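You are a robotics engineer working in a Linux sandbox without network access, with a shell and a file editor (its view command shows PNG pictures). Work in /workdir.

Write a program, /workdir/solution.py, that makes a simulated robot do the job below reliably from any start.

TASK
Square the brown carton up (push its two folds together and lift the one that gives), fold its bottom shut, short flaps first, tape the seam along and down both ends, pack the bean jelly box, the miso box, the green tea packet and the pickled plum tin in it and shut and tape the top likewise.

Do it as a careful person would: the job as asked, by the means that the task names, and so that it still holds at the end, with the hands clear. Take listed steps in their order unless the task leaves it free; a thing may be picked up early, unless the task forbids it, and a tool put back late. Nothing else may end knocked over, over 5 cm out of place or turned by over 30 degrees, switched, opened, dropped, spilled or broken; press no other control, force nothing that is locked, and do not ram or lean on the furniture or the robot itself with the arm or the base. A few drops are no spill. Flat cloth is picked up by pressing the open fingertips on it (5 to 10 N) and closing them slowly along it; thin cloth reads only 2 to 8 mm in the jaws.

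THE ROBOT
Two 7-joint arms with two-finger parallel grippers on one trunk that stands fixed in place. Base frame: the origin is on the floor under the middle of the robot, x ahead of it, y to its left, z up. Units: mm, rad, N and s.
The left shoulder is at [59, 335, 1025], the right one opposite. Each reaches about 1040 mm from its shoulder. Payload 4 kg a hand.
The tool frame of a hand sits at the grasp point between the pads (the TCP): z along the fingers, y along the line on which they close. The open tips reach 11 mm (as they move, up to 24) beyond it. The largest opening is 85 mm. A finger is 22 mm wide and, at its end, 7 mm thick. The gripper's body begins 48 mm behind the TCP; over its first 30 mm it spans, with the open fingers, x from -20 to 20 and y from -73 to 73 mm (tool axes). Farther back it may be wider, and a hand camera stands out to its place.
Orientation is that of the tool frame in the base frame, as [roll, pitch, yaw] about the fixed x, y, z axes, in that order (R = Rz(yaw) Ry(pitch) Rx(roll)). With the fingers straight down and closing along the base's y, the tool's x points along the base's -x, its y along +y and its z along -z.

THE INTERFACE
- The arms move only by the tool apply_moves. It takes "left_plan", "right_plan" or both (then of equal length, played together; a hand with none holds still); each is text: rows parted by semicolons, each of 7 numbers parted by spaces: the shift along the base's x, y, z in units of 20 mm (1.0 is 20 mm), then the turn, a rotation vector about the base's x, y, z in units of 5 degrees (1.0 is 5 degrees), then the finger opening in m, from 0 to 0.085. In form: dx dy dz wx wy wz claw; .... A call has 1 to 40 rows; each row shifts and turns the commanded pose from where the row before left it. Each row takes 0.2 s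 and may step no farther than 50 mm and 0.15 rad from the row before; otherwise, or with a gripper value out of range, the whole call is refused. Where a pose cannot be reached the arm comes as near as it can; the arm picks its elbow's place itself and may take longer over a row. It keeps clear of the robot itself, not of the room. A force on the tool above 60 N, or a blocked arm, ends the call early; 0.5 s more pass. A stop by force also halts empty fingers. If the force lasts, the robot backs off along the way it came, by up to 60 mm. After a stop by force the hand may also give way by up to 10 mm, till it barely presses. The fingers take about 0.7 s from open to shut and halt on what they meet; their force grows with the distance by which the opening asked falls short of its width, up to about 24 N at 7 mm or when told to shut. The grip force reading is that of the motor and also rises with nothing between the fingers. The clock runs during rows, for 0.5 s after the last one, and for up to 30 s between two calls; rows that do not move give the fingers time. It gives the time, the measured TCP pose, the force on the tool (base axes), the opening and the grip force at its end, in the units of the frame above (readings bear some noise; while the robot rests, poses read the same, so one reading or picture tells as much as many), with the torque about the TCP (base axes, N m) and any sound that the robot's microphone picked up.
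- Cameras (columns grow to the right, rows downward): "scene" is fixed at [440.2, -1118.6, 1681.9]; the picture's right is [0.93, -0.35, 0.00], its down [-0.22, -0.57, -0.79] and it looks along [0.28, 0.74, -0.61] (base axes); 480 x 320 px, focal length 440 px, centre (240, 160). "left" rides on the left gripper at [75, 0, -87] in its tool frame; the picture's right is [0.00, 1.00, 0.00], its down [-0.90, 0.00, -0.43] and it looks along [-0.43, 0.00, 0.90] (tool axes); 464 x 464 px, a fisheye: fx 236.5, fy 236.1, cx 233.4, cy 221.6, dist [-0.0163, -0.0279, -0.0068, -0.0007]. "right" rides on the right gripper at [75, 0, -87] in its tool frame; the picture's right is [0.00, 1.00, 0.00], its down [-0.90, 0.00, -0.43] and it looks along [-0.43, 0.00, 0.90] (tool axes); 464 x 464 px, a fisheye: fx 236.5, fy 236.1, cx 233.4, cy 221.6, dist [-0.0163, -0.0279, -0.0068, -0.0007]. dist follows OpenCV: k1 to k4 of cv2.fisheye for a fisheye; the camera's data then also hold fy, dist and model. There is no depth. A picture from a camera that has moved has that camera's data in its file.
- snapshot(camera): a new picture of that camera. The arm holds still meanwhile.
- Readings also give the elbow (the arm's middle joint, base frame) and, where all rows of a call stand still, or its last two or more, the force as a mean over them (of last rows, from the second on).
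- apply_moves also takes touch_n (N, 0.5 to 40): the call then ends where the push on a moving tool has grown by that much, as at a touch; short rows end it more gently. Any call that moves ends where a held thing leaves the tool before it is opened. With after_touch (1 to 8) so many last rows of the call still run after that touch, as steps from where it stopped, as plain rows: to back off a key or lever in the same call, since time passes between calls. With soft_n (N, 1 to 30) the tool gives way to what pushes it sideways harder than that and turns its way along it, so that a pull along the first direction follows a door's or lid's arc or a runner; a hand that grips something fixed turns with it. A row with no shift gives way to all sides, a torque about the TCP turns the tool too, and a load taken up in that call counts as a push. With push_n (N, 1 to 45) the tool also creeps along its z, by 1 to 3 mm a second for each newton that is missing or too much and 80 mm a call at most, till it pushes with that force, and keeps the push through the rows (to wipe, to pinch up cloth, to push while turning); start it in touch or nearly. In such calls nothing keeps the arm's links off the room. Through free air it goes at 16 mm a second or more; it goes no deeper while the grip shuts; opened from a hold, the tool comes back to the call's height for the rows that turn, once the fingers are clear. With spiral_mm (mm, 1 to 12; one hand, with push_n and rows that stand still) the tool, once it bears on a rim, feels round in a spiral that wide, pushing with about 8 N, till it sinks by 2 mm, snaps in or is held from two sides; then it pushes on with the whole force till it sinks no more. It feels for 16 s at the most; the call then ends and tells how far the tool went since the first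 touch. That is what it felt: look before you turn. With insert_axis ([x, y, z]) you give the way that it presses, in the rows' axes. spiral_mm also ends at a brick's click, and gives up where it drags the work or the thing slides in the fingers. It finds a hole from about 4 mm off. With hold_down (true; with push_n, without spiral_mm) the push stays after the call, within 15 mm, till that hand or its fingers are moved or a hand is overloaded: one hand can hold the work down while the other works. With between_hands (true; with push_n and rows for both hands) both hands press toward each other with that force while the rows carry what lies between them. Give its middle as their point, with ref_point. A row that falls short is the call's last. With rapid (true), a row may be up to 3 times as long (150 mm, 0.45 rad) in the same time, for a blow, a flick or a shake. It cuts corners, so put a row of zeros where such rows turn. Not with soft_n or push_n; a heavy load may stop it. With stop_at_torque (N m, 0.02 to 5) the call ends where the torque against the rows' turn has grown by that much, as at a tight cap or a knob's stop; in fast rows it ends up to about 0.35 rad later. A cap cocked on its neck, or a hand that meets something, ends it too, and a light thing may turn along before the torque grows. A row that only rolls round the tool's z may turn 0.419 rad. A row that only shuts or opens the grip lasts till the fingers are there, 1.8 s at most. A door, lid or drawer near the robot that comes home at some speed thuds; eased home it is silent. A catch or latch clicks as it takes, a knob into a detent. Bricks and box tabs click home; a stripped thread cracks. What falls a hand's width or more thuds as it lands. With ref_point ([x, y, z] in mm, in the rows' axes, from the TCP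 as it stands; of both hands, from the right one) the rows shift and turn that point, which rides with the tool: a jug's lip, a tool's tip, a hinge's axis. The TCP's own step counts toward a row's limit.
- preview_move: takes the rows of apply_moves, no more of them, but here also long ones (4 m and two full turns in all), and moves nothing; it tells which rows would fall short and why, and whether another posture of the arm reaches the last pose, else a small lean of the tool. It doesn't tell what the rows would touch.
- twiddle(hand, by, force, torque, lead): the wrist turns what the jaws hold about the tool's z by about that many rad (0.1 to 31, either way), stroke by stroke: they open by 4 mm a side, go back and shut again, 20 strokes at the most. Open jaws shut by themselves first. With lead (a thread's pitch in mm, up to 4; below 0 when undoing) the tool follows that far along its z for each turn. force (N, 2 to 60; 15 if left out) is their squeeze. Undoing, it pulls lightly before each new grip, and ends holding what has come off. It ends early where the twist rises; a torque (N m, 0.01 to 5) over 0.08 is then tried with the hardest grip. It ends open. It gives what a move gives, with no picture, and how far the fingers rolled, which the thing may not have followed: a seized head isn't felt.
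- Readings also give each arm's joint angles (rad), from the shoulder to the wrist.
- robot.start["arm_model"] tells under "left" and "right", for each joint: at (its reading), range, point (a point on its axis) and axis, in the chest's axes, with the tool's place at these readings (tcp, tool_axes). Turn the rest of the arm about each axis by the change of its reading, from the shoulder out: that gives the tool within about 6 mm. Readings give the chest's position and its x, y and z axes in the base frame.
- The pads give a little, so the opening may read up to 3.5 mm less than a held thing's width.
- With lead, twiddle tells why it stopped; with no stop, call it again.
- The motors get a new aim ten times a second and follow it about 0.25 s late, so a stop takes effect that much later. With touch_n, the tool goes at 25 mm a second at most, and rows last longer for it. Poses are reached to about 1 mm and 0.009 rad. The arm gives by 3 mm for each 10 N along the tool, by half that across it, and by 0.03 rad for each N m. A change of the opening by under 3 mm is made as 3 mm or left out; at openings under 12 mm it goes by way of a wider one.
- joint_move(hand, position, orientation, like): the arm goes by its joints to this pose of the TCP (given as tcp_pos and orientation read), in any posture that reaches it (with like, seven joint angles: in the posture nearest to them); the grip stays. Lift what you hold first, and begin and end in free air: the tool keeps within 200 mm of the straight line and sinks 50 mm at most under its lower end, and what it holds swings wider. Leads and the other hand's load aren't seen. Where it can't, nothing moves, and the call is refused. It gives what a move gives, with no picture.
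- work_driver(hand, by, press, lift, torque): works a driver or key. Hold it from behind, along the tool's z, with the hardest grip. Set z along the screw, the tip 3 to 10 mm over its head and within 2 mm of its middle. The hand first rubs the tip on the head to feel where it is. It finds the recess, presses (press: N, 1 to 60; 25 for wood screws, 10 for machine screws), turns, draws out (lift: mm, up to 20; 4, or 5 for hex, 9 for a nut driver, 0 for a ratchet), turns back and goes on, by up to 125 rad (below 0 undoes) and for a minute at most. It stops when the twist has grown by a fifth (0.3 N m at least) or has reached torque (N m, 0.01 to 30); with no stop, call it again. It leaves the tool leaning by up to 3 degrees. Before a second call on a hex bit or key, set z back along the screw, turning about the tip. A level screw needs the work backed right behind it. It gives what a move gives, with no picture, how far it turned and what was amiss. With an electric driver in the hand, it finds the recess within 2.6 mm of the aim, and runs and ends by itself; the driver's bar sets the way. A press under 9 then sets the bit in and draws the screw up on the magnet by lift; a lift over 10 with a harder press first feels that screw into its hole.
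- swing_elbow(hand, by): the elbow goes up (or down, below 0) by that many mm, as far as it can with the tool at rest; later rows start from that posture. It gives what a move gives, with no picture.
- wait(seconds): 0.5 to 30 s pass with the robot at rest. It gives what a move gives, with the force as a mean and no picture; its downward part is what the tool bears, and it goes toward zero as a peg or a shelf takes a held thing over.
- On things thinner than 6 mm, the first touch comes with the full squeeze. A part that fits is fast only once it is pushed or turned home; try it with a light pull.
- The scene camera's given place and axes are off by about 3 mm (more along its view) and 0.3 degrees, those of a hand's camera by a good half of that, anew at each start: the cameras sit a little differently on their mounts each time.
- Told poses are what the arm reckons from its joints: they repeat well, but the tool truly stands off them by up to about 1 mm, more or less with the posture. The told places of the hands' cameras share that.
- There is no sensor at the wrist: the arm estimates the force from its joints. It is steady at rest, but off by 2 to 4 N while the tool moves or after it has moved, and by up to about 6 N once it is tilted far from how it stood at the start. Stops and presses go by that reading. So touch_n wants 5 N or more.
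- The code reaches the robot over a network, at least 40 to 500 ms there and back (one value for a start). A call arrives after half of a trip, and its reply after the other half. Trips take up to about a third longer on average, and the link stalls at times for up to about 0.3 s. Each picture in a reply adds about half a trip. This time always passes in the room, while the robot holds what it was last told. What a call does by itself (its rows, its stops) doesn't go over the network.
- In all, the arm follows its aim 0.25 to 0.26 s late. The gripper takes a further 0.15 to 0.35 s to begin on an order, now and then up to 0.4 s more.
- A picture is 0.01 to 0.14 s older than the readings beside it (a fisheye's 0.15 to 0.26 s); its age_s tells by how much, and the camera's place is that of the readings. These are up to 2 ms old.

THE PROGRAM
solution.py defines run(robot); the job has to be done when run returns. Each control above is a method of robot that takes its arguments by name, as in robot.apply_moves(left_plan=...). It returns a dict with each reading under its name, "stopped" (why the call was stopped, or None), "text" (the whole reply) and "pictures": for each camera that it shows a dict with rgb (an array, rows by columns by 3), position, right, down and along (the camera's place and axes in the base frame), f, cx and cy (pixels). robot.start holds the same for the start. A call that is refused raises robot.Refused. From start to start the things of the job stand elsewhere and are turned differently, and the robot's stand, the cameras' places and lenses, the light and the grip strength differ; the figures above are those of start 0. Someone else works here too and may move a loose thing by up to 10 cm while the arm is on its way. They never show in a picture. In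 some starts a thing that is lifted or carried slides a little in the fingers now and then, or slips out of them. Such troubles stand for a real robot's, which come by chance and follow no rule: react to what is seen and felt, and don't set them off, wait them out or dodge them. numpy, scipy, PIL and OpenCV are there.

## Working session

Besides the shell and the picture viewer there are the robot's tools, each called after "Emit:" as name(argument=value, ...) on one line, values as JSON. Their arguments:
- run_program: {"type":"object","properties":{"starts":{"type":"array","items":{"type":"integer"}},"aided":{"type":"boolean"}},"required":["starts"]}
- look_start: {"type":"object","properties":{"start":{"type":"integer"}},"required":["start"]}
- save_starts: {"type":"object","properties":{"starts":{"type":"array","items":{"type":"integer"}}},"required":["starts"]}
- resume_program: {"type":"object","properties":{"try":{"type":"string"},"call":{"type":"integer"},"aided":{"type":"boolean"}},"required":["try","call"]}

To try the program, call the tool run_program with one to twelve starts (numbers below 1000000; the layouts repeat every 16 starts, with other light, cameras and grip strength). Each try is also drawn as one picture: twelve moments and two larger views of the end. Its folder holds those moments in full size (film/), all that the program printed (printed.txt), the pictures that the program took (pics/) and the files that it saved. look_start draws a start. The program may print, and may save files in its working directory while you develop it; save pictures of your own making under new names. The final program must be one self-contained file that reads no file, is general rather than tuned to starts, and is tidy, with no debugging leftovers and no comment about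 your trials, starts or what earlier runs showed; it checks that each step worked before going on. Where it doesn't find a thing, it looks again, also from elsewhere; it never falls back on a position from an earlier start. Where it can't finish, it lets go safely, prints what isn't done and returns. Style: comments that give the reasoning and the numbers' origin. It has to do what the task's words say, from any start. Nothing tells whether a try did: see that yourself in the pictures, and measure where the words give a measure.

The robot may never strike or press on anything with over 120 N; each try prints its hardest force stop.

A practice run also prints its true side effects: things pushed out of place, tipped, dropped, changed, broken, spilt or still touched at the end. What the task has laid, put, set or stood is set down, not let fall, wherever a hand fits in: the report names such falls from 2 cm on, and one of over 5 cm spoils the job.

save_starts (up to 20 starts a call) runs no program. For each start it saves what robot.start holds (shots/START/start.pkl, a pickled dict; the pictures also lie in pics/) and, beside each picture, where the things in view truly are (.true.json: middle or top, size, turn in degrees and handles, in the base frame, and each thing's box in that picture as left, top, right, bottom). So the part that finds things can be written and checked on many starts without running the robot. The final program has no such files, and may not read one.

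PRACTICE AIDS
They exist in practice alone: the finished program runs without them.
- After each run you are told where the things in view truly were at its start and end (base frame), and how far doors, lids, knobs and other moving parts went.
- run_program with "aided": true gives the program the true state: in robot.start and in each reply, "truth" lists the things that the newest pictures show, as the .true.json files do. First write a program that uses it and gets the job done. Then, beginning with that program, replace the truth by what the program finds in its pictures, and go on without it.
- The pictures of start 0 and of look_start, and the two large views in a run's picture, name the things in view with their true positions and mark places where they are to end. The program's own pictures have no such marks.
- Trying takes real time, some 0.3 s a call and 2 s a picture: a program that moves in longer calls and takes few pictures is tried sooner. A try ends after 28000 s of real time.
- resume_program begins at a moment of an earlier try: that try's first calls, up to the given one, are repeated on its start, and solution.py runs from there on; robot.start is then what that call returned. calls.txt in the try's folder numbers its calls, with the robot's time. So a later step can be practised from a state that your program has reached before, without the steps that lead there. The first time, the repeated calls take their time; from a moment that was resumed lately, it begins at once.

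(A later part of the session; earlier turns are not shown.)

```bash
cd /workdir; cat src/10_geometry.py src/20_body.py src/30_things.py
```

```text
"""Squares a flat carton, shuts and tapes its bottom, packs it, and shuts and tapes its top.

Every step looks (a model of the thing is fitted to the hands' pictures), plans (many ways
of holding the hands are tried against a model of the room and the robot), acts, and checks.
Lengths are in mm and angles in degrees, except for joint angles (rad).
"""
import copy
import itertools
import re

import cv2
import numpy as np
from scipy.spatial.distance import cdist
from scipy.spatial.transform import Rotation

X, Y, Z = np.eye(3)
HANDS = ("left", "right")
OTHER = {"left": "right", "right": "left"}
SIDE = {"left": 1, "right": -1}


class Trouble(Exception):
    """A step could not be planned, was stopped, or did not have its effect."""


# ---------------------------------------------------------------------------------------
# Geometry. All of it broadcasts, so that hundreds of candidates are handled at once.
# ---------------------------------------------------------------------------------------

def vec(*parts):
    return np.stack(np.broadcast_arrays(*parts), -1).astype(float)


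def col(numbers):
    return np.asarray(numbers, float)[..., None]


def norm(v):
    return np.linalg.norm(v, axis=-1)


def unit(v):
    return v / col(norm(v))


def dot(a, b):
    return (a * b).sum(-1)


def cosd(angle):
    return np.cos(np.radians(angle))


def sind(angle):
    return np.sin(np.radians(angle))


def heading(angle):
    return vec(cosd(angle), sind(angle), 0)


def bearing(v):
    return np.degrees(np.arctan2(v[..., 1], v[..., 0]))


def wrap(angle, period=360):
    return (angle + period / 2) % period - period / 2


def level(point, z=0.0):
    """The point at another height."""
    return vec(point[..., 0], point[..., 1], z)


def turn(axis, angle):
    """The matrix of a turn about a unit axis."""
    k = np.cross(np.eye(3), np.asarray(axis, float)[..., None, :])
    return np.eye(3) + col(col(sind(angle))) * k + col(col(1 - cosd(angle))) * (k @ k)


def apply(matrix, v):
    return (matrix @ col(v))[..., 0]


def flip(matrix):
    return np.swapaxes(matrix, -1, -2)


def frame(z, y):
    """Axes with this z, and y as near to the given one as can be."""
    z, y = np.broadcast_arrays(unit(z), y)
    y = unit(y - z * col(dot(y, z)))
    return np.stack([np.cross(y, z), y, z], -1)


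def rotvec(matrix):
    return Rotation.from_matrix(matrix).as_rotvec()


def between(start, end, step, angle):
    """Poses (place, axes) from after start up to end, at most step mm and angle rad apart."""
    shift, spin = end[0] - start[0], rotvec(end[1] @ flip(start[1]))
    return max(1, int(np.ceil(max(norm(shift).max() / step, norm(spin).max() / angle) - 1e-6))), \
        lambda t: (start[0] + shift * t, Rotation.from_rotvec(spin * t).as_matrix() @ start[1])


def solid(centre, axes, half):
    """A block as one row: centre, axes, half sizes."""
    return np.concatenate([centre, np.ravel(axes), half])[None]


def corners(solids):
    signs = np.array(list(itertools.product((-1, 1), repeat=3)))
    return solids[:, None, :3] + (signs * solids[:, None, 12:]) @ flip(solids[:, 3:12].reshape(-1, 3, 3))


def distance(points, solids, matters=np.inf):
    """How far each point is from the nearest block (below 0 inside one); beyond matters, at least that far."""
    flat = points.reshape(-1, 3).astype(np.float32).T
    axes = flip(solids[:, 3:12].reshape(-1, 3, 3)).astype(np.float32)
    middle, half = apply(axes, solids[:, :3]).astype(np.float32), solids[:, 12:].astype(np.float32)
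    low, high = flat.min(1), flat.max(1)
    least = (np.abs(axes @ (high + low) / 2 - middle) - np.abs(axes) @ (high - low) / 2 - half).max(1)
    near = least <= max(matters, least.min())
    over = [np.abs(axes[near, i] @ flat - middle[near, i, None]) - half[near, i, None] for i in range(3)]
    outside = np.sqrt(sum(np.maximum(o, 0) ** 2 for o in over))
    inside = np.minimum(np.maximum(np.maximum(over[0], over[1]), over[2]), 0)
    return (outside + inside).min(0).reshape(points.shape[:-1])


def distance_to_balls(points, balls):
    """How far each point is from the nearest ball (rows of x, y, z, radius)."""
    return (cdist(balls[:, :3], points.reshape(-1, 3)) - balls[:, 3:4]).min(0).reshape(points.shape[:-1])


# ---------------------------------------------------------------------------------------
# The robot's body, as balls: rows of x, y, z, radius, and the room that is wanted round it.
# ---------------------------------------------------------------------------------------

TIP_WIDTH, TIP_THICK = 22.0, 7.3
WRIST = 310.0               # from the wrist's centre to the TCP, by the arm model
REACH = (245.0, 728.0)      # from the shoulder to the wrist's centre, at the elbow's two limits


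def tip_reach(gap):
    """How far the tips stand beyond the TCP: 11 mm when open, 23.5 when shut, on an arc."""
    return np.interp(gap, [0, 20, 40, 60, 85], [23.5, 23.3, 22, 18.5, 11])


# Tool frame. The camera's outer face (x = 96) and the box opposite (x = -52.5) were measured
# by touch, the rest in pictures of the hand.
HAND_BODY = np.array(
    [(0, y, -64, 19, 10) for y in (-18, 0, 18)]
    + [(0, 0, -102, 34, 14), (0, 0, -130, 38, 16), (0, 0, -165, 44, 20), (56, 0, -112, 17, 14)]
    + [(x, y, z, 9, 10) for x, z in ((70, -90), (87, -91), (87, -107)) for y in (-12, 12)]
    + [(-42, y, z, 10.5, 10) for y in (-15, 15) for z in (-93, -110)]
    + [(x, y, -152, 24, 14) for x, y in ((58, -34), (58, 0), (58, 34), (28, -28), (28, 28))]
    + [(0, 0, z, 47, 25) for z in (-205, -250)], float)


def hand_balls(gap):
    """The hand at an opening. The tips' balls are mere points, as tips are meant to touch."""
    end, pad = tip_reach(gap), gap / 2 + TIP_THICK / 2
    crank = np.interp(gap, [0, 40, 60, 85], [39, 18, 8, -7])    # the linkage's first link, 32 mm long
    knuckle, knuckle_z = 30.6 + 31.7 * cosd(crank), -83.5 + 31.7 * sind(crank)
    joint, joint_z = gap / 2 + 25, end - 51
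    finger = [(7.3, pad, end - 3.7, 0, 3.6), (7.3, pad, end - 15, 2, 3.6), (7.3, pad + 1, end - 28, 4, 3.6),
              (6, pad + 7, end - 40, 8, 5), (7, joint, joint_z, 7, 7),
              (7, (joint + knuckle) / 2, (joint_z + knuckle_z) / 2, 7, 8), (7, knuckle, knuckle_z, 7, 8)]
    both = [(sx * x, sy * y, z, r, room) for x, y, z, r, room in finger for sx in (-1, 1) for sy in (-1, 1)]
    return np.vstack([both, HAND_BODY])


# The links: (from joint, to joint, share of the way, radius, room). The elbow wants the most
# room, since the robot picks its place itself and may differ a little from the plan.
LINKS = np.array([(1, 3, 0.4, 52, 25), (1, 3, 0.6, 48, 30), (1, 3, 0.8, 52, 40), (1, 3, 1.0, 64, 45),
                  (3, 5, 0.3, 50, 40), (3, 5, 0.55, 48, 35), (3, 5, 0.8, 48, 30), (3, 5, 1.0, 55, 30)])


class Arm:
    """One arm's kinematics, for many postures at once."""

    def __init__(self, start, hand):
        model = start["arm_model"][hand]
        chest = np.array(start["chest position"], float)
        axes = Rotation.from_matrix(np.array(start["chest axes"], float).T).as_matrix()
        self.at = np.array(model["at"])
        self.low, self.high = np.array(model["range"]).T
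        self.points = np.array(model["point"]) @ axes.T + chest
        self.axes = unit(np.array(model["axis"]) @ axes.T)
        self.tcp = axes @ np.array(model["tcp"]) + chest
        self.tool = axes @ Rotation.from_matrix(np.array(model["tool_axes"]).T).as_matrix()
        self.shoulder = self.points[1]
        self.load = np.zeros((0, 5))    # what the hand holds, as balls in the tool frame

    def forward(self, q):
        """The TCP, the tool's axes, and a point on and the direction of each joint's axis."""
        spins = turn(self.axes, np.degrees(q - self.at))
        spin, shift = np.tile(np.eye(3), (len(q), 1, 1)), np.zeros((len(q), 3))
        points, axes = np.empty((2, len(q), 7, 3))
        for i in range(7):
            points[:, i], axes[:, i] = spin @ self.points[i] + shift, spin @ self.axes[i]
            spin = spin @ spins[:, i]
            shift = points[:, i] - spin @ self.points[i]
        return spin @ self.tcp + shift, spin @ self.tool, points, axes

    def track(self, q, place, tool, rounds, damping=1e-4):
        """Goes to a pose with the least joint motion, as the robot does in its rows.

        Gives the postures, what is left of the error (mm; a rad counts as 300), and the joints' places.
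        """
        for left in range(rounds, -1, -1):
            now, axes, points, joint_axes = self.forward(q)
            spin = tool @ flip(axes)
            skew = (spin - flip(spin))[:, [2, 0, 1], [1, 2, 0]] / 2
            angle = np.arctan2(norm(skew), (np.trace(spin, axis1=1, axis2=2) - 1) / 2)
            error = np.hstack([(place - now) / 1000, 0.3 * skew * col(angle / (norm(skew) + 1e-9))])
            if not left:
                return q, norm(error) * 1000, points
            jac = np.concatenate([np.cross(joint_axes, now[:, None] - points) / 1000, joint_axes * 0.3], 2)
            step = apply(jac, np.linalg.solve(flip(jac) @ jac + damping * np.eye(6), col(error))[..., 0])
            q = q + step * np.minimum(1, 0.6 / (np.abs(step).max(1, keepdims=True) + 1e-9))

    def stretch(self, place, tool):
        """How well a pose lies within reach: 1 is comfortable, 0 is at the limit."""
        span = norm(place - WRIST * tool[..., 2] - self.shoulder)
        return np.minimum((REACH[1] - span) / 30, (span - REACH[0]) / 40)

    def ease(self, q, through=False):
        """The same for the joints' limits and the straight postures, which the robot doesn't like to pass."""
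        limits = np.delete(np.minimum(q - self.low, self.high - q), 3, 1) / (0.4, 0.3, 0.4, 0.4, 0.2, 0.5)
        return np.min([limits.min(1), np.abs(q[:, 5]) / 0.3 + through, q[:, 1] / 0.15, q[:, 3] / 0.15], 0)

    @staticmethod
    def elbow_rise(points):
        """How far the elbow stands above the line from shoulder to wrist. joint_move shuns less than 35 mm."""
        line, upper = unit(points[:, 5] - points[:, 1]), points[:, 3] - points[:, 1]
        return upper[:, 2] - line[:, 2] * dot(upper, line)

    def hand(self, gap):
        return np.vstack([hand_balls(gap), self.load])

    @staticmethod
    def links(points):
        a, b = LINKS[:, :2].astype(int).T
        return points[:, a] + (points[:, b] - points[:, a]) * LINKS[:, 2:3]

    def body(self, q, gap):
        """The centres of all balls for each posture (links first), and their radius and room."""
        place, tool, points, _ = self.forward(q)
        hand = self.hand(gap)
        centres = np.concatenate([self.links(points), place[:, None] + hand[:, :3] @ flip(tool)], 1)
        return centres, np.vstack([LINKS[:, 3:], hand[:, 3:]])

    def balls(self, q, gap):
        """One posture, as rows of x, y, z, radius."""
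        centres, sizes = self.body(q[None], gap)
        return np.hstack([centres[0], sizes[:, :1]])


def aim(azimuth, lean, roll=0):
    """Tool axes for a hand that leans from upright toward an azimuth.

    With no roll the fingers close along a level line and the camera is on the upper side.
    """
    upright = np.column_stack([-X, Y, -Z])
    return turn(Z, azimuth) @ turn(Y, lean) @ upright @ turn(Z, roll)


def touch(point, tool, gap, toward, finger=0):
    """The pose in which the tips, going toward a direction, first meet something at a point.

    finger is +1 or -1 for the one finger on that side of the tool's y, or 0 for both.
    Within 5 degrees of flat, the middle of an edge counts instead of its corner.
    """
    lead = np.clip(12 * apply(flip(tool), toward), -1, 1)
    middle = finger * (gap + TIP_THICK) / 2
    half = np.where(finger == 0, gap / 2 + TIP_THICK, TIP_THICK / 2)
    corner = vec(lead[..., 0] * TIP_WIDTH / 2, middle + lead[..., 1] * half, tip_reach(gap))
    return Pose(point - apply(tool, corner), tool, gap)


class Pose:
    """A hand's place, axes and opening.

    press is added to the place only when the move is made: the arm is springy (about
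    0.75 mm for each N), so aiming past a surface sets the force on it.
    """

    def __init__(self, place, tool, gap, press=np.zeros(3)):
        self.place, self.tool, self.gap, self.press = place, tool, gap, press

    def __add__(self, shift):
        return Pose(self.place + shift, self.tool, self.gap, self.press)

    def __sub__(self, shift):
        return self + -shift

    def pressing(self, press):
        return Pose(self.place, self.tool, self.gap, press)

    def opened(self, gap):
        return Pose(self.place, self.tool, gap, self.press)

    def back(self, length):
        """Drawn back along the fingers."""
        return self - self.tool[..., 2] * length

    def carried(self, spin, start, end):
        """Moved with a thing that turns by spin while its point start goes to end."""
        return Pose(end + apply(spin, self.place - start), spin @ self.tool, self.gap, apply(spin, self.press))


# ---------------------------------------------------------------------------------------
# The things of the job. Their sizes are the makers' and were checked in pictures.
# ---------------------------------------------------------------------------------------

TABLE = 740.0
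LONG, WIDE, HIGH, FLAP, CARD = 220.0, 150.0, 101.0, 76.0, 3.2   # the carton, inside; its flaps; its card
SUNK = 4.0      # the short flaps' creases lie this much lower, so that the long flaps shut over them
SLOT = 3.0      # what is cut away at each side of a flap


class Carton:
    """Its axes run along the long walls, across them, and toward the end whose flaps are flaps[1].

    Walls 0 to 3 face -across, +along, +across and -along. skew is the angle between a long
    and a short wall (2 when flat, 90 when square); a flap is at 0 when open and 90 when shut.
    """

    def __init__(self, centre, axes, skew, flaps=None):
        self.centre, self.axes, self.skew = centre, axes, skew
        self.flaps = np.zeros((2, 4)) if flaps is None else flaps

    def but(self, **changes):
        other = copy.copy(self)
        other.__dict__.update(changes)
        return other

    def folded(self, walls, angle):
        """With the upper flaps of these walls at that angle."""
        flaps = self.flaps.copy()
        flaps[1, walls] = angle
        return self.but(flaps=flaps)

    def wall(self, i):
        """The middle of a wall's inner face, its outward direction, and half its length and height."""
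        along, across, _ = self.axes.T
        sign = 1 if i in (1, 2) else -1
        if i % 2:
            out = along * sind(self.skew) + across * cosd(self.skew)
            return self.centre + sign * along * LONG / 2, sign * out, WIDE / 2, HIGH / 2 - SUNK
        short = across * sind(self.skew) - along * cosd(self.skew)
        return self.centre + sign * short * WIDE / 2, sign * across, LONG / 2, HIGH / 2

    def flap(self, i, end=1):
        """The middle of a flap's crease, the direction to its tip, and the way its outer face looks."""
        middle, out, _, height = self.wall(i)
        up, angle = self.axes[:, 2] * (2 * end - 1), self.flaps[end, i]
        return middle + up * height, up * cosd(angle) - out * sind(angle), out * cosd(angle) + up * sind(angle)

    def on_flap(self, i, radius, shift):
        """A point on an upper flap's outer face, radius from its crease, and the way into that face."""
        crease, tip, out = self.flap(i)
        return crease + col(radius) * tip + CARD * out + shift, -out

    def solids(self):
        """For each wall: the wall, its flaps[0] and its flaps[1]."""
        plates = []
        for i in range(4):
            middle, out, length, height = self.wall(i)
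            plates.append(solid(middle + out * CARD / 2, frame(out, self.axes[:, 2]), (length, height, CARD / 2)))
            for end in (0, 1):
                crease, tip, out = self.flap(i, end)
                plates.append(solid(crease + tip * FLAP / 2 + out * CARD / 2, frame(out, tip),
                                    (length - SLOT, FLAP / 2, CARD / 2)))
        return np.vstack(plates)

    def resting(self):
        return self.but(centre=self.centre + Z * (TABLE - corners(self.solids())[..., 2].min()))

    def turned(self, spin, centre):
        return self.but(centre=centre, axes=spin @ self.axes)

    def facing(self, yaw):
        """The same standing carton, named so that flaps[1] are the upper ones and along is nearest to yaw."""
        along, across, up = self.axes.T
        flaps, skew = self.flaps, self.skew
        if up[2] < 0:
            across, up, flaps, skew = -across, -up, flaps[::-1, [2, 1, 0, 3]], 180 - skew
        if along @ heading(yaw) < 0:
            along, across, flaps = -along, -across, flaps[:, [2, 3, 0, 1]]
        return Carton(self.centre, np.column_stack([along, across, up]), skew, flaps)


class Thing:
    """A rigid thing: blocks in its own frame, and where that frame is."""

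    def __init__(self, blocks, centre, axes):
        self.blocks, self.centre, self.axes = blocks, centre, axes

    def solids(self, grow=0.0):
        return np.vstack([solid(self.centre + self.axes @ b[:3], self.axes @ b[3:12].reshape(3, 3), b[12:] + grow)
                          for b in self.blocks])

    def turned(self, spin, centre):
        return Thing(self.blocks, centre, spin @ self.axes)


def block(size, centre=(0, 0, 0), yaw=0):
    return solid(np.array(centre, float), turn(Z, yaw), np.array(size, float) / 2)


def drum(diameter, height, centre=(0, 0, 0)):
    """An upright cylinder, as an octagon."""
    return np.vstack([block((diameter, diameter * 0.414, height), centre, yaw) for yaw in (0, 45, 90, 135)])


TRAY, TRAY_FLOOR = (200, 240, 14), 4.0
GOODS = {"miso box": (70, 52, 40), "green tea packet": (75, 48, 36),
         "bean jelly box": (110, 38, 28), "pickled plum tin": (52, 52, 43)}


def goods(name, centre, yaw):
    size = GOODS[name]
    return Thing(drum(size[0], size[2]) if "tin" in name else block(size), centre, turn(Z, yaw))


# The tape gun's frame: x from the handle to the head, z up as it lies on its side, 29 mm above the table.
GUN_HEIGHT, HANDLE_Y = 29.0, -18.0
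ROLL, ROLL_RADIUS = np.array([38.0, 9.0, 0.0]), 54.0
ROLLER, ROLLER_RADIUS = np.array([142.0, -50.5, 0.0]), 12.0
GUN_BLOCKS = np.vstack([block((130, 22, 34), (-88, HANDLE_Y, 0)), drum(2 * ROLL_RADIUS, 58, ROLL),
                        block((76, 44, 58), (118, -40, 0), -10)])
GUN_BALLS = np.array(
    [(x, HANDLE_Y, 0, 17, 15) for x in (-138, -108, -78)]
    + [(*(ROLL + heading(a) * (ROLL_RADIUS - 14))[:2], z, 14, 6) for a in range(0, 360, 40) for z in (-15, 15)]
    + [(*ROLLER[:2], z, 0, 4) for z in (-22, 0, 22)]
    + [(x, y, z, r, 2) for x, y, r in ((128, -27, 0), (105, -30, 8)) for z in (-22, 22)], float)


class Room:
    """The table by its front left corner, where it meets the side wall, and the way into its depth."""

    def __init__(self, corner, yaw):
        self.corner, self.yaw = level(corner, TABLE), yaw
        self.deep, self.leftward = heading(yaw), heading(yaw + 90)
        at = lambda depth, left, z: self.corner + self.deep * depth + self.leftward * left + Z * z
        self.table = block((1000, 2000, 200), at(500, -1000, -100), yaw)
        self.rest = np.vstack([
            block((5000, 400, 3000), at(0, 190, 0), yaw),           # the wall, taken 10 mm nearer
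            block((560, 2000, 640), at(720, -1000, 0), yaw),        # the instruction card and all behind it
            block((400, 4000, 3000), at(880, -1000, 0), yaw),       # the back wall
            block((1200, 400, 3000), at(400, -1700, 0), yaw),       # the furniture beyond the table's right end
            block((4000, 4000, 400), (0, 0, 1900)),                 # nothing is known of what is higher up
            block((170, 380, 80), at(385, -230, 0), yaw),           # the cloth behind the tray
            block((400, 440, 1000), (-230, 0, TABLE + 500)),        # the robot's trunk, between its arms
            block((320, 910, 200), (0, 0, TABLE - 100)),            # the robot's stand and its arms' feet
            block((100, 110, 640), (59, 332, TABLE)), block((100, 110, 640), (59, -332, TABLE))])

    def depth(self, points):
        return (points - self.corner) @ self.deep
```

```bash
cd /workdir; cat src/40_planner.py src/50_motion.py src/60_vision.py
```

```text
# ---------------------------------------------------------------------------------------
# Planning. A score of 1 means that every ball has the room it wants, 0 that one touches.
# ---------------------------------------------------------------------------------------

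GOOD, PASSABLE = 0.7, 0.3


def fittest(score):
    """Which candidates pass; if hardly any do, those that come nearest, so that better ones can be bred from them."""
    return np.argsort(-score, kind="stable")[:max(12, (score > 0.05).sum())]


class Plan:
    """Many candidate ways for one or both hands through the same stages, of which one is chosen.

    fill(plan, *arguments) draws the free choices and adds the stages. Given a parent, the
    choices are drawn near to those of its best candidates.
    """

    def __init__(self, fill, arguments, random, count, parent=None, spread=0.0):
        self.random, self.count, self.parent, self.spread = random, count, parent, spread
        self.draws, self.stages, self.solids, self.ways, self.cost = [], [], [], {}, {}
        self.other = {}     # from which pose on a resting arm will be where (as balls), if not where it is
        self.busy = ()      # hands that are at work already, and so must go on from their present posture
        self.through = ()   # hands whose wrist has to pass through straight, which it does with the elbow well out
        self.score, self.merit, self.best, self.joints, self.elite = -99.0, -99.0, {}, {}, []
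        fill(self, *arguments)

    def some(self, low, high):
        draw = self.random.uniform(0, 1, self.count)
        if self.parent:
            near = np.resize(self.parent.draws[len(self.draws)][self.parent.elite], self.count)
            draw = np.clip(near + self.random.normal(0, self.spread, self.count) * (np.arange(self.count) > 1), 0, 0.999)
        self.draws.append(draw)
        return low + (high - low) * draw

    def any(self, *choices):
        return np.array(choices)[self.some(0, len(choices)).astype(int)]

    def add(self, stage, solids, **poses):
        """Appends a pose for each hand (one left out stays), with poses between for the checks."""
        full = lambda a, *shape: np.broadcast_to(a, (self.count, *shape))
        poses = {h: Pose(full(p.place, 3), full(p.tool, 3, 3), p.gap, full(p.press, 3)) for h, p in poses.items()}
        poses = {**{h: way[-1] for h, way in self.ways.items()}, **poses}
        lines = {h: between((way[-1].place, way[-1].tool), (poses[h].place, poses[h].tool), 32, 0.3)
                 for h, way in self.ways.items()}
        parts = max([n for n, _ in lines.values()], default=1)
        for k in range(1, parts + 1):
            for hand, pose in poses.items():
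                self.ways.setdefault(hand, []).append(Pose(*lines[hand][1](k / parts), pose.gap) if k < parts else pose)
            self.stages.append(stage if k == parts else None)
            self.solids.append(solids)

    def poses(self, *stages):
        """The chosen poses of these stages, for each hand."""
        return {h: [Pose(p.place[self.best[h]] + p.press[self.best[h]], p.tool[self.best[h]], p.gap)
                    for p, stage in zip(way, self.stages) if stage in stages] for h, way in self.ways.items()}

    def placed(self, arm, hand, k, which):
        """The hand's balls at the kth pose of some candidates: centres, radius and room."""
        pose, balls = self.ways[hand][k], arm.hand(self.ways[hand][k].gap)
        return pose.place[which, None] + balls[:, :3] @ flip(pose.tool[which]), balls[:, 3], balls[:, 4]

    def shortlist(self, arm, hand, now, still):
        """One hand's best (bonus, score, candidate, postures); still is the resting arm's balls, if any."""
        def room(k, centres, radius, wanted):
            free = np.hstack([distance(centres[:, part], self.solids[k], (radius + wanted)[part].max())
                              for part in np.array_split(np.arange(len(radius)), 1 + len(radius) // 30)])
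            balls = [still] + [balls for first, balls in self.other.items() if first <= k]
            if balls[-1] is not None:
                free = np.minimum(free, distance_to_balls(centres, balls[-1]) - 8)
            return ((free - radius) / wanted).min(1)

        way, cost = self.ways[hand], self.cost.get(hand, 0) + np.zeros(self.count)
        score = np.minimum(1, np.min([arm.stretch(p.place + p.press, p.tool) for p in way], 0))
        top = fittest(score)
        if score.max() < -1.5:
            return []
        for k in range(len(way)):
            score[top] = np.minimum(score[top], room(k, *self.placed(arm, hand, k, top)))
            top = top[fittest(score[top])]
        top = top[np.argsort(cost[top] - score[top])[:40]]

        # Postures for the first pose: from the present one, and from seeds all over the joints' ranges.
        seeds = 1 if hand in self.busy else max(20, 120 // len(top))
        which = np.repeat(top, seeds)
        q = self.random.uniform(arm.low, arm.high, (len(which), 7))
        q[:, 0], q[:, 1], q[:, 3] = q[:, 0] * 0.6, np.abs(q[:, 1]) * 0.7, np.abs(q[:, 3])
        for k in range(min(seeds, 5)):
            q[k::seeds] = now + self.random.normal(0, 0.15 * k, (len(top), 7))
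        if self.parent and seeds > 1:
            q[5::seeds] = self.parent.joints[hand][0]
        q = wrap(arm.track(q, way[0].place[which], way[0].tool[which], 22, 1e-3)[0], 2 * np.pi)
        score, path = score[which], np.zeros((len(which), 0, 7))
        for k, pose in enumerate(way):
            q, error, points = arm.track(q, pose.place[which], pose.tool[which], 3)
            links = arm.links(points)
            own = norm(links[:, :3, None] - self.placed(arm, hand, k, which)[0][:, None, ::3]).min((1, 2))
            score = np.min([score, 2 - error / 2, arm.ease(q, hand in self.through), (own - 75) / 40, (arm.elbow_rise(points) - 20 + 15 * k) / 40,
                            room(k, links, LINKS[:, 3], LINKS[:, 4])], 0)
            alive = fittest(score)
            q, which, score, path = q[alive], which[alive], score[alive], np.hstack([path, q[:, None]])[alive]
        # An elbow that is high and on its own side leaves the most freedom for the steps to come.
        elbow = (points[alive, 3] - arm.shoulder) @ vec(0, 0.4 * SIDE[hand], 1)
        if hand in self.through:
            elbow = 3 * np.minimum(SIDE[hand] * (arm.forward(path[:, 0])[2][:, 3] - arm.shoulder)[:, 1], 260)
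        travel = np.abs(path[:, 0] - now).max(1) + 2 * (path[:, 0, 5] * now[5] < 0)     # a wrist that flips swings wide
        bonus = elbow / 2000 - cost[which] - 0.05 * travel
        chosen = []
        for i in np.argsort(-score - bonus):
            if len(chosen) < 60 and sum(c[2] == which[i] for c in chosen) < 2:
                chosen.append((bonus[i], score[i], which[i], path[i]))
        return chosen

    def choose(self, bot):
        hands = list(self.ways)
        still = bot.balls(OTHER[hands[0]]) if len(hands) == 1 else None
        lists = []
        for hand in hands:
            lists.append(self.shortlist(bot.arms[hand], hand, bot.joints(hand), still))
            if not lists[-1]:
                return self
        bodies = {}

        def body(hand, entry):
            if id(entry) not in bodies:
                bodies[id(entry)] = [bot.arms[hand].body(q[None], pose.gap) for q, pose in zip(entry[3], self.ways[hand])]
            return bodies[id(entry)]

        def apart(a, b):
            # The robot itself refuses to bring its two arms nearer than about 8 mm.
            return min(((cdist(p[0], q[0]) - s[:, :1] - t[:, 0] - 8) / np.maximum(s[:, 1:], t[:, 1])).min()
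                       for (p, s), (q, t) in zip(body(hands[0], a), body(hands[1], b)))

        # Sets in the order of their own merit, till none can be among the best in spite of the room between the arms.
        ranking = []
        for entries in sorted(itertools.product(*lists), key=lambda es: -min(e[1] for e in es) - np.mean([e[0] for e in es]))[:900]:
            bonus, score = np.mean([e[0] for e in entries]), min(e[1] for e in entries)
            if len(ranking) > 5 and score + bonus <= ranking[5][0]:
                break
            score = min(score, apart(*entries)) if len(hands) == 2 else score
            ranking = sorted(ranking + [(score + bonus, score, entries)], key=lambda r: -r[0])[:6]
        self.merit, self.score, entries = ranking[0]
        self.best, self.joints = ({h: e[i] for h, e in zip(hands, entries)} for i in (2, 3))
        self.elite = [e[2] for _, _, entries in ranking for e in entries]
        return self


def best_plan(bot, what, options, enough=GOOD):
    """The plan of the first of these options, each (fill, arguments...), that is good; or else the best."""
    best = None
    for fill, *arguments in options:
        plan = Plan(fill, arguments, bot.random, 500).choose(bot)
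        for spread, hopeless in ((0.25, -5), (0.18, -2), (0.12, -0.8), (0.1, 0), (0.06, 0.15)):
            if hopeless < plan.score < enough + spread:
                plan = max(plan, Plan(fill, arguments, bot.random, 150, plan, spread).choose(bot), key=lambda p: p.merit)
        if best is None or plan.score > best.score:
            best = plan
        if plan.score >= enough:
            break
    if best is None or best.score < PASSABLE:
        raise Trouble("no way to " + what)
    return best


def find_route(arm, start, goal, gap, solids, other, seed):
    """Postures from start to goal between which the joints can turn evenly, clear of everything."""
    def clearance(q):
        centres, sizes = arm.body(q, gap)
        free = np.minimum(distance(centres, solids, 100), distance_to_balls(centres, other)) - sizes[:, 0]
        own = norm(centres[:, :3, None] - centres[:, None, len(LINKS)::3]).min((1, 2)) - 75
        return np.column_stack([free[:, :len(LINKS)].min(1), free[:, len(LINKS):].min(1), own, arm.elbow_rise(arm.forward(q)[2]) - 10])

    ends = clearance(np.array([start, goal]))

    def advance(a, b):
        """The last free posture on the way from a to b."""
        q = np.linspace(a, b, int(np.abs(b - a).max() / 0.05) + 2)
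        # 30 mm all round, but near either end no more than there is at that end.
        wanted = np.minimum(30, np.min([room - 4 + 25 * col(norm(q - end)) for room, end in zip(ends, (start, goal))], 0))
        blocked = np.flatnonzero((clearance(q) < wanted).any(1))
        return q[max(blocked[0] - 2, 0)] if len(blocked) else b

    # Two trees of free ways grow from both ends till they meet; a branch is a list of postures.
    random, trees = np.random.default_rng(seed), ([[start]], [[goal]])
    low, high = np.maximum(arm.low + 0.15, (-9, 0.15, -9, 0.5, -9, -9, -9)), arm.high - 0.15
    for k in range(1200):
        target, branches = np.clip((start, goal)[k % 2] + random.normal(0, min(k / 40, 1), 7) * random.uniform(), low, high), {}
        for side in (k % 2, 1 - k % 2):
            nearest = min(trees[side], key=lambda branch: norm(branch[-1] - target))
            reached, wanted = advance(nearest[-1], target), target
            branches[side], target = nearest + [reached], reached
            trees[side].append(branches[side])
        if reached is wanted:
            route, short = branches[0] + branches[1][::-1], [start]
            while len(route) > 1:
                skip = next((i for i in range(len(route) - 1, 1, -1) if advance(route[0], route[i]) is route[i]), 1)
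                route = route[skip:]
                short.append(route[0])
            return short
    return None


# ---------------------------------------------------------------------------------------
# Moving
# ---------------------------------------------------------------------------------------

class Bot:
    """The robot, with its last readings and the poses that its hands were last told."""

    def __init__(self, robot):
        self.robot, self.last, self.heard = robot, robot.start, ""
        self.carrying, self.random = set(), np.random.default_rng(0)
        self.arms = {h: Arm(robot.start, h) for h in HANDS}
        self.told = {h: Pose(self.place(h), self.tool(h), min(85.0, self.gap(h))) for h in HANDS}

    def place(self, hand):
        return np.array(self.last[hand + "_tcp_pos"], float)

    def tool(self, hand):
        return Rotation.from_euler("xyz", self.last[hand + "_orientation"]).as_matrix()

    def gap(self, hand):
        return float(self.last[hand + "_finger_gap"])

    def force(self, hand):
        return np.array(self.last[hand + "_force"], float)

    def joints(self, hand):
        return np.array(self.last[hand + "_joint angles"], float)

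    def balls(self, hand):
        return self.arms[hand].balls(self.joints(hand), self.gap(hand))

    def call(self, control, **arguments):
        self.last = {**self.last, **getattr(self.robot, control)(**arguments)}
        self.heard += " ".join(re.findall(r"heard:.*", self.last["text"]))

    def halted(self):
        """After a stop the robot goes on from where the hands are."""
        self.told = {h: Pose(self.place(h), self.tool(h), self.told[h].gap) for h in HANDS}

    def go(self, ways, step=20.0, angle=0.1, **options):
        """Takes the hands through lists of poses together, in rows of at most step mm and angle rad.

        Tells whether a touch that was asked for ended the move; any other stop is Trouble.
        """
        rows, last = {h: [] for h in ways}, {h: self.told[h] for h in ways}
        for poses in zip(*ways.values()):
            poses = dict(zip(ways, poses))
            lines = {h: between((last[h].place, last[h].tool), (p.place, p.tool), step, angle) for h, p in poses.items()}
            parts = max(n for n, _ in lines.values())
            for hand, pose in poses.items():
                gaps = np.linspace(last[hand].gap, pose.gap, parts + 1)
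                rows[hand] += [Pose(*lines[hand][1](k / parts), gaps[k]) for k in range(1, parts + 1)]
            last = poses
        for _ in range(30):
            self.call("apply_moves", **{h + "_plan": self.write(h, rows[h][:40]) for h in ways}, **options)
            text, done = self.last["text"], 40
            if self.last["stopped"] or re.search("out of reach|fell short", text):
                self.halted()
                if "as much as was asked" in text:
                    return True
                # Card that leaves two open tips is taken for a lost load and ends the call: go on.
                row = re.search(r"stopped in row (\d+) \((\w+) hand\): the held thing left", text)
                if not row or row.group(2) in self.carrying:
                    raise Trouble("a move was stopped: %s" % (self.last["stopped"] or "out of reach"))
                done = min(int(row.group(1)), len(rows[row.group(2)]) - 1)
            rows = {h: rows[h][done:] for h in ways}
            if not any(rows.values()):
                return False
        raise Trouble("a move was stopped again and again")

    def write(self, hand, poses):
        """Poses as the text of rows, in the interface's units, within its limits of 50 mm and 0.15 rad."""
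        rows = []
        for pose in poses:
            told = self.told[hand]
            shift, spin = pose.place - told.place, rotvec(pose.tool @ told.tool.T)
            shift, spin = shift * min(1, 49 / (norm(shift) + 1e-9)), spin * min(1, 0.148 / (norm(spin) + 1e-9))
            rows.append(" ".join("%.5f" % n for n in (*shift / 20, *np.degrees(spin) / 5, pose.gap / 1000)))
            self.told[hand] = Pose(told.place + shift, Rotation.from_rotvec(spin).as_matrix() @ told.tool, pose.gap)
        return ";".join(rows)

    def play(self, plan, *stages, shift=None, gap=None, only=None, **options):
        """Plays stages of a plan; if given, with a correction to each hand's places, another opening, or one hand only."""
        ways = {h: [(p if gap is None else p.opened(gap)) + (shift or {}).get(h, 0) for p in way]
                for h, way in plan.poses(*stages).items() if only in (None, h)}
        return self.go(ways, **options)

    def grip(self, **gaps):
        self.go({h: [self.told[h].opened(gap)] for h, gap in gaps.items()})

    def begin(self, plan, solids):
        """Brings the hands to a plan's first poses, in the postures that it needs."""
        first = {h: way[0] for h, way in plan.poses(plan.stages[0]).items() if h not in plan.busy}
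        gaps = {h: p.gap for h, p in first.items() if abs(p.gap - self.told[h].gap) > 3}
        if gaps:
            self.grip(**gaps)
        for attempt in range(6):
            for hand in list(first)[::(1, -1)[attempt % 2]]:
                route = find_route(self.arms[hand], self.joints(hand), plan.joints[hand][0], self.gap(hand),
                                   solids, self.balls(OTHER[hand]), attempt)
                if route and self.travel(hand, route, first[hand], 0.9 / (1 + attempt / 2)):
                    del first[hand]
            if not first:
                return
        raise Trouble("no free way for the arms")

    def travel(self, hand, route, end, stride):
        """Tells whether the arm kept to the route. joint_move finds no long ways, so it gets strides of some rad."""
        def pose(q):
            place, tool = (a[0] for a in self.arms[hand].forward(q[None])[:2])
            return end if np.allclose(q, route[-1]) else Pose(place, tool, end.gap)

        for start, goal in zip(route, route[1:]):
            strides = np.linspace(start, goal, int(np.abs(goal - start).max() / stride) + 2)
            for before, q in zip(strides, strides[1:]):
                aimed = pose(q).opened(self.told[hand].gap)
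                try:
                    self.call("joint_move", hand=hand, position=aimed.place.tolist(), like=q.tolist(),
                              orientation=Rotation.from_matrix(aimed.tool).as_euler("xyz").tolist())
                    if self.last["stopped"]:
                        self.halted()
                        raise Trouble("an arm was stopped on its way: %s" % self.last["stopped"])
                    self.told[hand] = aimed
                except self.robot.Refused:
                    # It wants more room from the other arm than rows do.
                    self.go({hand: [pose(p).opened(aimed.gap) for p in np.linspace(before, q, 7)[1:]]}, 35, 0.12)
                if np.abs(self.joints(hand) - q).max() > 0.35:
                    return False
        return True


# ---------------------------------------------------------------------------------------
# Seeing
# ---------------------------------------------------------------------------------------

class View:
    """A picture, its camera, and which of its pixels don't show the robot."""

    def __init__(self, picture, robot_balls):
        self.rgb = np.asarray(picture["rgb"])[..., :3].astype(np.float32)
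        self.place = np.array(picture["position"], float)
        self.axes = np.column_stack([picture[k] for k in ("right", "down", "along")]).astype(float)
        self.focal = np.array([picture["f"], picture.get("fy", picture["f"])])
        self.middle = np.array([picture["cx"], picture["cy"]])
        self.dist = np.array(picture["dist"]) if picture.get("model") == "fisheye" else None
        self.balls = robot_balls

    def project(self, points):
        """The pixels of points, and which of them lie in the picture."""
        local = (points - self.place) @ self.axes
        if self.dist is None:
            plane, ahead = local[..., :2] / np.maximum(local[..., 2:], 1), local[..., 2] > 1
        else:
            off = norm(local[..., :2]) + 1e-9
            angle = np.arctan2(off, local[..., 2])
            bent = angle * (1 + np.polyval(np.append(self.dist[::-1], 0), angle ** 2))
            plane, ahead = local[..., :2] * col(bent / off), angle < 1.06    # beyond, the lens's rim is dark
        pixels = self.middle + self.focal * plane
        return pixels, ahead & (pixels > 1).all(-1) & (pixels < np.array(self.rgb.shape[1::-1]) - 2).all(-1)

    def sample(self, image, pixels):
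        flat = pixels.reshape(-1, 2).astype(np.float32)
        padded = np.resize(flat, (len(flat) // 1000 + 1, 1000, 2))      # remap takes no very long rows
        values = cv2.remap(image, padded, None, cv2.INTER_LINEAR, borderMode=cv2.BORDER_REPLICATE)
        return values.reshape(-1, *image.shape[2:])[:len(flat)].reshape(*pixels.shape[:-1], *image.shape[2:])


def find_room(views):
    """The table's front edge and its end at the side wall.

    The wood is a warmer colour than floor and wall, so in a view from above the two lines are
    those, square to each other, across which the warmth rises the most.
    """
    step, best = 5, (0, None)
    grid = vec(*np.meshgrid(np.arange(-300, 1500, step), np.arange(-1200, 1200, step), indexing="ij"), TABLE)
    rise, count = 0, 0
    for view in views:
        pixels, seen = view.project(grid)
        colour = cv2.GaussianBlur(view.sample(view.rgb, pixels), (0, 0), 1) + 8
        seen = cv2.erode(seen.astype(np.uint8), np.ones((7, 7)))
        warmth = np.clip(np.log(colour[..., 0] / colour[..., 2]), 0.2, 0.65)
        rise, count = rise + np.stack(np.gradient(warmth), -1) * col(seen), count + seen
    rise = (rise / col(np.maximum(count, 1))).astype(np.float32)
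    depth, left = np.meshgrid(np.arange(300, 1250, step), np.arange(-800, 900, step), indexing="ij")
    for yaw in np.arange(-60, 60.1, 1.0):
        deep, leftward = heading(yaw)[:2], heading(yaw + 90)[:2]
        cells = (col(depth) * deep + col(left) * leftward - grid[0, 0, :2]) / step
        turned = cv2.remap(rise, cells[..., ::-1].astype(np.float32), None, cv2.INTER_LINEAR)
        front = np.clip(turned @ deep, -0.03, 0.03)[:80].sum(1)
        row = front.argmax()
        wall = np.clip(-turned @ leftward, -0.03, 0.03)[row:row + 150, 200:].sum(0)
        if front[row] + wall.max() > best[0]:
            best = front[row] + wall.max(), Room(heading(yaw) * depth[row, 0] + heading(yaw + 90) * left[0, 200 + wall.argmax()], yaw)
    return best[1]
```

```bash
cd /workdir; sed -n 1,260p src/70_plans.py
```

```text
# ---------------------------------------------------------------------------------------
# The ways of doing each step. around(carton) gives all the blocks with the carton like that.
# ---------------------------------------------------------------------------------------

CAMERA = np.array([75.0, 0.0, -87.0])


def plan_look(plan, bot, hand, target, solids, gap, near=(380, 480), azimuth=None, lean=(20, 55)):
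    """A pose from which the hand's camera sees a point, by default from the hand's own side.

    The fingers hide the lower half of the picture, so they, not the lens, point at the target.
    """
    if azimuth is None:
        home = bearing(bot.arms[hand].shoulder - target)
        azimuth = sorted((home, home - SIDE[hand] * 70))
    tool, away = aim(plan.some(*azimuth), plan.some(*lean), plan.some(-180, 180)), plan.some(*near)
    plan.add("look", solids, **{hand: Pose(target - tool[..., 2] * col(away) - tool @ CAMERA, tool, gap)})


def plan_slide(plan, hand, carton, goal, around):
    """Two open tips push the flat carton's far edge till it lies at goal.

    They straddle the line on which the table's friction acts. That passes the carton's middle
    by the square of its mean radius (120 mm), times the turn (in rad) for each mm of the way.
    """
    gap = 80
    along, _, far = carton.axes.T
    way, yaw = goal.centre - carton.centre, wrap(bearing(goal.axes[:, 2]) - bearing(far))
    mean = turn(Z, yaw / 2) @ carton.axes
    aside = 120 ** 2 * np.radians(yaw) / norm(way) + (HIGH / 2 + FLAP) * (way @ mean[:, 0]) / (way @ mean[:, 2])
    tool = turn(along, plan.some(-30, 30)) @ frame(-Z, along * col(plan.any(-1, 1)))
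    pose = touch(level(carton.centre + far * (HIGH / 2 + FLAP) + along * np.clip(aside, -125, 125)), tool, gap, -far)
    pose = pose + Z * col(TABLE + 1.5 + touch(0 * Z, tool, gap, -Z).place[:, 2] - pose.place[:, 2])
    pose = pose + far * col(np.maximum(0, 9 * dot(tool[..., 2], far)))      # leaning over it, they meet its upper layer first
    plan.cost = {hand: np.abs(dot(tool[..., 2], far)) / 3}
    plan.add("start", around(carton), **{hand: pose + far * 15 + Z * 110})
    plan.add("down", around(carton), **{hand: pose + far * 15})
    for t in np.linspace(0, 1, 5):
        state = carton.turned(turn(Z, yaw * t), carton.centre + way * t)
        end = pose.carried(turn(Z, yaw * t), carton.centre, state.centre)
        plan.add("push", around(state), **{hand: end})
    plan.add("leave", around(goal), **{hand: end + goal.axes[:, 2] * 12})
    plan.add("leave", around(goal), **{hand: end + goal.axes[:, 2] * 12 + Z * 130})


def plan_squaring(plan, carton, slide, around):
    """The left hand backs the left fold, the right hand pushes the right fold and lifts it.

    Flat, the right fold's hinge lies 5.4 mm above the left one's, and this is the push's only
    lever: so the left tips bear as low as they can, and a right tip's edge just above that hinge.
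    The creases spring back by 49 degrees, so the carton is taken past square to its limit of 135.
    Meanwhile it slides to the right by slide mm, as it then leans out over the left fold.
    """
    gap = 36
    along, _, far = carton.axes.T
    rising = lambda skew: Z * sind(skew) - along * cosd(skew)
    floor = lambda skew: carton.wall(0)[0] - along * np.interp(skew, (25, 75), (0, slide))

    def state(skew):
        return carton.but(skew=skew, centre=floor(skew) + rising(skew) * WIDE / 2)

    tilt = {h: plan.some(-58, 58) for h in HANDS}
    spot = {h: far * col(plan.some(-32, 32)) for h in HANDS}
    left = turn(along, tilt["left"]) @ frame(-Z, along) @ turn(Z, plan.any(0, 90, 180, 270))
    finger, later = plan.any(-1, 1), plan.some(20, 45)
    right = turn(along, tilt["right"]) @ frame(-Z, -along * col(finger))
    plan.cost = {h: np.abs(tilt[h]) / 250 + norm(spot[h]) / 300 for h in HANDS}

    def stop(skew, press=0):
        tool = turn(far, -(7 + (later - 7) * np.interp(skew, (40, 60), (0, 1)))) @ left
        pose = touch(floor(skew) + along * LONG / 2 + spot["left"], tool, 0, -along)
        rise = TABLE + (0.3 if skew < 30 else 2) + touch(0 * Z, tool, 0, -Z).place[:, 2] - pose.place[:, 2]
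        face = (CARD - rise * cosd(skew)) / sind(skew) if skew > 50 else 0
        return (pose + Z * col(rise) + along * col(face)).pressing(-along * press)

    def lift(skew, press=0):
        # From 45 degrees on, the outer finger slips down the wall till the inner one bears on the top.
        tool = turn(far, np.interp(skew, (40, 45, 90, 135), (15, 45, 45, 22.5))) @ right
        point = floor(skew) - along * LONG / 2 + spot["right"]
        if skew <= 40:
            point, into = point + rising(skew) * WIDE + Z * 1.2, along
        else:
            into = along * sind(skew) + Z * cosd(skew)
            point = point + rising(skew) * (WIDE - np.interp(skew, (45, 90, 135), (10, 22.3, 18.2))) - into * CARD
        way = along if skew < 80 else -rising(skew)
        return touch(point, tool, gap, into, finger).pressing(way * press)

    flat = around(carton)
    plan.add("start", flat, left=stop(2) + along * 10 + Z * 110, right=lift(2) - along * 10 + Z * 110)
    plan.add("down", flat, left=stop(2) + along * 10 + Z * 8, right=lift(2) - along * 10 + Z * 8)
    plan.add("low", flat, left=stop(2) + along * 10, right=lift(2) - along * 10)
    plan.add("squeeze", flat, left=stop(2, 14), right=lift(2, 14))
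    for stage, steps in (("crack", ((4, 14), (6, 14), (9, 14), (12, 14), (16, 13), (20, 12), (25, 10))),
                         ("raise", ((32, 8), (40, 6), (45, 3), (52, 2), (60, 2), (68, 2), (76, 2)))):
        for skew, press in steps:
            plan.add(stage, around(state(skew)), left=stop(skew, press), right=lift(skew, press))
    for skew, press in ((84, 3), (91, 9), (97, 15)):
        plan.add("raise", around(state(skew)), left=stop(skew), right=lift(skew, press))
    # Pressed down by its corner, the carton stays put without the left hand.
    away = stop(97).back(60) + along * 25 + Z * 30
    plan.add("let go", around(state(97)), left=away)
    plan.add("let go", around(state(97)), left=away + Z * 130)
    for skew, press in ((105, 12), (115, 8), (125, 6), (135, 6)):
        plan.add("beyond", around(state(skew)), right=lift(skew, press))
    plan.add("beyond", around(state(135)), right=lift(135).pressing(-rising(135) * 6 + rising(225) * 8))
    for skew in (135, 125, 115, 105, 95, 88):
        plan.add("back", around(state(skew)), right=lift(skew, 4))
    plan.result = state(90)
    plan.add("leave", around(plan.result), right=lift(88).back(45))
    plan.add("leave", around(plan.result), right=lift(88).back(90) + Z * 50)


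def plan_quarter_turn(plan, carton, axis, sense, driver, yaw, spot, around):
    """Both hands take the carton by two opposite walls and turn it by 90 degrees about axis.

    axis points to the left hand's wall. The driver's two open tips turn the carton; the other
    hand is just a pivot with one corner of its shut tips, so it may come from wherever it can.
    The carton is also turned about the upright by yaw, and set down at spot.
    """
    gap = 60
    half = (LONG if abs(axis @ carton.axes[:, 0]) > 0.7 else WIDE) / 2 + CARD
    spin = lambda t: turn(Z, yaw * t) @ turn(axis, 90 * sense * t)
    plan.result = carton.turned(spin(1), spot).resting()
    states = [carton.turned(spin(t), carton.centre + (plan.result.centre - carton.centre) * t).resting()
              for t in np.linspace(0, 1, 10)]
    states = [state.but(centre=state.centre + Z * 28) for state in states]

    out, slant, begin = axis * SIDE[driver], plan.some(30, 62), plan.some(-85, -5)
    radial = apply(turn(axis, sense * begin), Z)
    tool = frame(-out * col(cosd(slant)) - radial * col(sind(slant)), np.cross(out, radial) * col(plan.any(-1, 1)))
    drive = touch(carton.centre + out * half, tool, gap, -out)
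    off, follow = plan.some(-65, 65), plan.some(0, 1)
    pivot_tool = aim(bearing(-out) + off + yaw * (1 - follow) / 2, plan.some(30, 80), plan.some(-180, 180))
    plan.cost = {driver: np.abs(slant - 45) / 200, OTHER[driver]: np.abs(off) / 400}

    def hands(state, t, press=0, clear=0, lift=0):
        now = turn(Z, yaw * t) @ out
        pivot = touch(state.centre - now * half, turn(Z, yaw * t * follow) @ pivot_tool, 0, now)
        return {driver: (drive.carried(spin(t), carton.centre, state.centre) + now * clear + Z * lift).pressing(-now * press),
                OTHER[driver]: (pivot - now * clear + Z * lift).pressing(now * press)}

    plan.add("start", around(carton), **hands(carton, 0, clear=70, lift=70))
    plan.add("near", around(carton), **hands(carton, 0, clear=22))
    plan.add("take", around(carton), **hands(carton, 0, press=7))
    for state, t in zip(states, np.linspace(0, 1, 10)):
        plan.add("turn", around(state), **hands(state, t, press=7))
    plan.add("set", around(plan.result), **{h: p.pressing(p.press - Z * 3) for h, p in hands(plan.result, 1, 7).items()})
    plan.add("set", around(plan.result), **hands(plan.result, 1, clear=12))
    plan.add("leave", around(plan.result), **hands(plan.result, 1, clear=70, lift=90))


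def over_edge(out, tilt, lean, roll):
    """Tool axes that tilt outward over a flap and lean along it; at whole quarters of roll, an edge of the tips lies across its edge."""
    return turn(np.cross(Z, out), tilt) @ turn(out, lean) @ frame(-Z, out) @ turn(Z, roll)


def plan_drag(plan, walls, carton, goal, around):
    """A hand pinches the upright flap of its wall and draws the standing carton to goal.

    Open at both ends, the carton settles some degrees askew and would wedge the short flaps. Two
    hands on opposite flaps set it square on the way, as the table's friction will then keep it.
    """
    yaw = wrap(bearing(goal.axes[:, 0]) - bearing(carton.axes[:, 0]))
    choices = {h: (plan.some(-55, 55), plan.some(-0.6, 0.6) * carton.wall(i)[2], plan.any(0, 180)) for h, i in walls.items()}
    plan.cost = {h: np.abs(lean) / 250 + np.abs(shift) / 400 for h, (lean, shift, _) in choices.items()}

    def add(stage, t, back=0, rise=0, press=0):
        state = carton.turned(turn(Z, yaw * t), carton.centre + (goal.centre - carton.centre) * t)
        state, poses = state.but(skew=carton.skew + (goal.skew - carton.skew) * t), {}
        for hand, (lean, shift, roll) in choices.items():
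            out = state.wall(walls[hand])[1]
            # The pads' middle is 4 mm below the flap's edge.
            tool, point = over_edge(out, 0, lean, roll), state.on_flap(walls[hand], FLAP - 4, np.cross(Z, out) * col(shift))[0]
            poses[hand] = Pose(point - out * CARD / 2 + Z * rise, tool, 26, Z * press).back(6 + back)
        plan.add(stage, around(state), **poses)

    add("start", 0, 30, 40)
    add("near", 0)
    for t in np.linspace(0, 1, 7):
        add("drag", t, press=3)
    add("set", 1)
    add("leave", 1, 30, 50)
    plan.result = goal


def on_edge(carton, wall, angle, shift, tilt, tool):
    """The end of shut fingers, which tilt outward, leads an upper flap over by its edge.

    A fresh crease (0.27 N m short, 0.62 N m long) is far stiffer than the carton (1 N) is heavy,
    so a push on the flap's face would shove the carton away. Bearing down on the edge keeps
    the force steep enough for the table's friction (0.45) to hold.
    """
    carton = carton.folded(wall, angle)
    out, tip = carton.wall(wall)[1], carton.flap(wall)[1]
    point, into = carton.on_flap(wall, FLAP - 1, shift)
    pose = touch(point, tool, 0, -Z * col(cosd(tilt)) - out * col(sind(tilt)))
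    # Once the flap lies flatter than the fingers' end, their outer corner bears on its face.
    sunk = dot(pose.place - touch(point, tool, 0, into).place, into) * (angle + tilt > 90)
    return (pose - into * col(sunk)).pressing(into * min(angle / 6, 2) - tip * np.interp(angle, (25, 50, 76), (9, 4, 0)))


def plan_crease(plan, hand, carton, wall, deepest, around):
    """A hand folds a short flap into the carton and lets it go; it springs back to 0.58 of that angle.

    The fingers never leave their place on the edge: sliding, they would drag the carton along.
    """
    out, begin = carton.wall(wall)[1], max(carton.flaps[1, wall] - 4, 0)
    tilt, lean, roll = plan.some(-2, 28), plan.some(-50, 50), plan.any(0, 90, 180, 270)
    shift, later = plan.some(-45, 45), (plan.some(-30, 20), plan.some(-30, 30))
    plan.cost = {hand: np.abs(tilt - 12) / 200 + np.abs(lean) / 400 + np.abs(shift) / 300 + (roll % 180 == 0) / 10 + norm(vec(*later)) / 300}

    def push(angle):
        late = np.interp(angle, (50, 95), (0, 1))
        tool = over_edge(out, tilt + later[0] * late, lean + later[1] * late, roll)
        return on_edge(carton, wall, angle, np.cross(Z, out) * col(shift), tilt + later[0] * late, tool)

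    plan.add("start", around(carton), **{hand: push(begin).pressing(0 * Z).back(15) + Z * 18})
    plan.add("near", around(carton), **{hand: push(begin).pressing(0 * Z) + Z * 10})
    for angle in (*np.arange(begin, deepest - 3, 12.5), deepest):
        plan.add("fold", around(carton.folded(wall, angle)), **{hand: push(angle)})
    plan.result = carton.folded(wall, 0.58 * deepest)
    free = push(88).pressing(0 * Z)
    plan.add("leave", around(carton.folded(wall, 88)), **{hand: free})
    plan.add("leave", around(carton.folded(wall, 88)), **{hand: free + Z * 50})
    plan.add("leave", around(plan.result), **{hand: free.back(20) + Z * 80})


def plan_span(plan, hand, carton, wall, around):
    """Open fingers press both short flaps down, beside the seam; left half open, these would jam the long flaps.

    The fingers span 100 mm, the flaps' tips as they stand nearly as much. So the tilted hand first
    takes one flap down to 80 degrees, where its tip is nearest to the other's, and then catches that.
    """
    other, out, own = (wall + 2) % 4, carton.wall(wall)[1], carton.axes[:, 1] * SIDE[hand]
    aside, lean, roll = plan.some(14, 48), plan.some(-12, 25), plan.any(0, 180)
    plan.cost = {hand: np.abs(lean - 6) / 300 + np.abs(aside - 36) / 200}

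    def add(stage, state, rises=(0, 0), shift=0, press=0):
        near, far = (state.on_flap(i, FLAP, own * col(aside))[0] + Z * rise for i, rise in zip((wall, other), rises))
        tilt = np.degrees(np.arctan2((far - near)[0, 2], (near - far)[0] @ out))
        tool = over_edge(out, tilt, lean * (np.cross(out, Z) @ own), roll)
        pose = touch((near + far) / 2 + out * shift, tool, 85, -Z * cosd(tilt) - out * sind(tilt))
        plan.add(stage, around(state), **{hand: pose.pressing(-Z * press)})

    plan.result, tipped = carton.folded([wall, other], 94), carton.folded(wall, max(80, carton.flaps[1, wall]))
    add("start", carton, (70, 85), 7)
    add("near", carton, (6, 28), 7)
    add("catch", tipped, (0, 10))
    add("catch", tipped.folded(other, tipped.flaps[1, wall]), press=2)
    add("span", plan.result, press=4)
    # The hand must leave room for the first long flap and for the fingers that will fold it.
    for angle in (30, 55, 90):
        state, slant = plan.result.folded(1 - SIDE[hand], angle), Z * cosd(30) - own * sind(30)
        point = state.on_flap(1 - SIDE[hand], FLAP - 30 * (angle > 60), 0)[0]
        plan.add("room", np.vstack([around(state), solid(point + slant * 35, frame(slant, out), (10, 25, 35))]))


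HOLD = 15.0     # aimed this far below the top, a hand presses with about 20 N; the four flaps push back with 14
```

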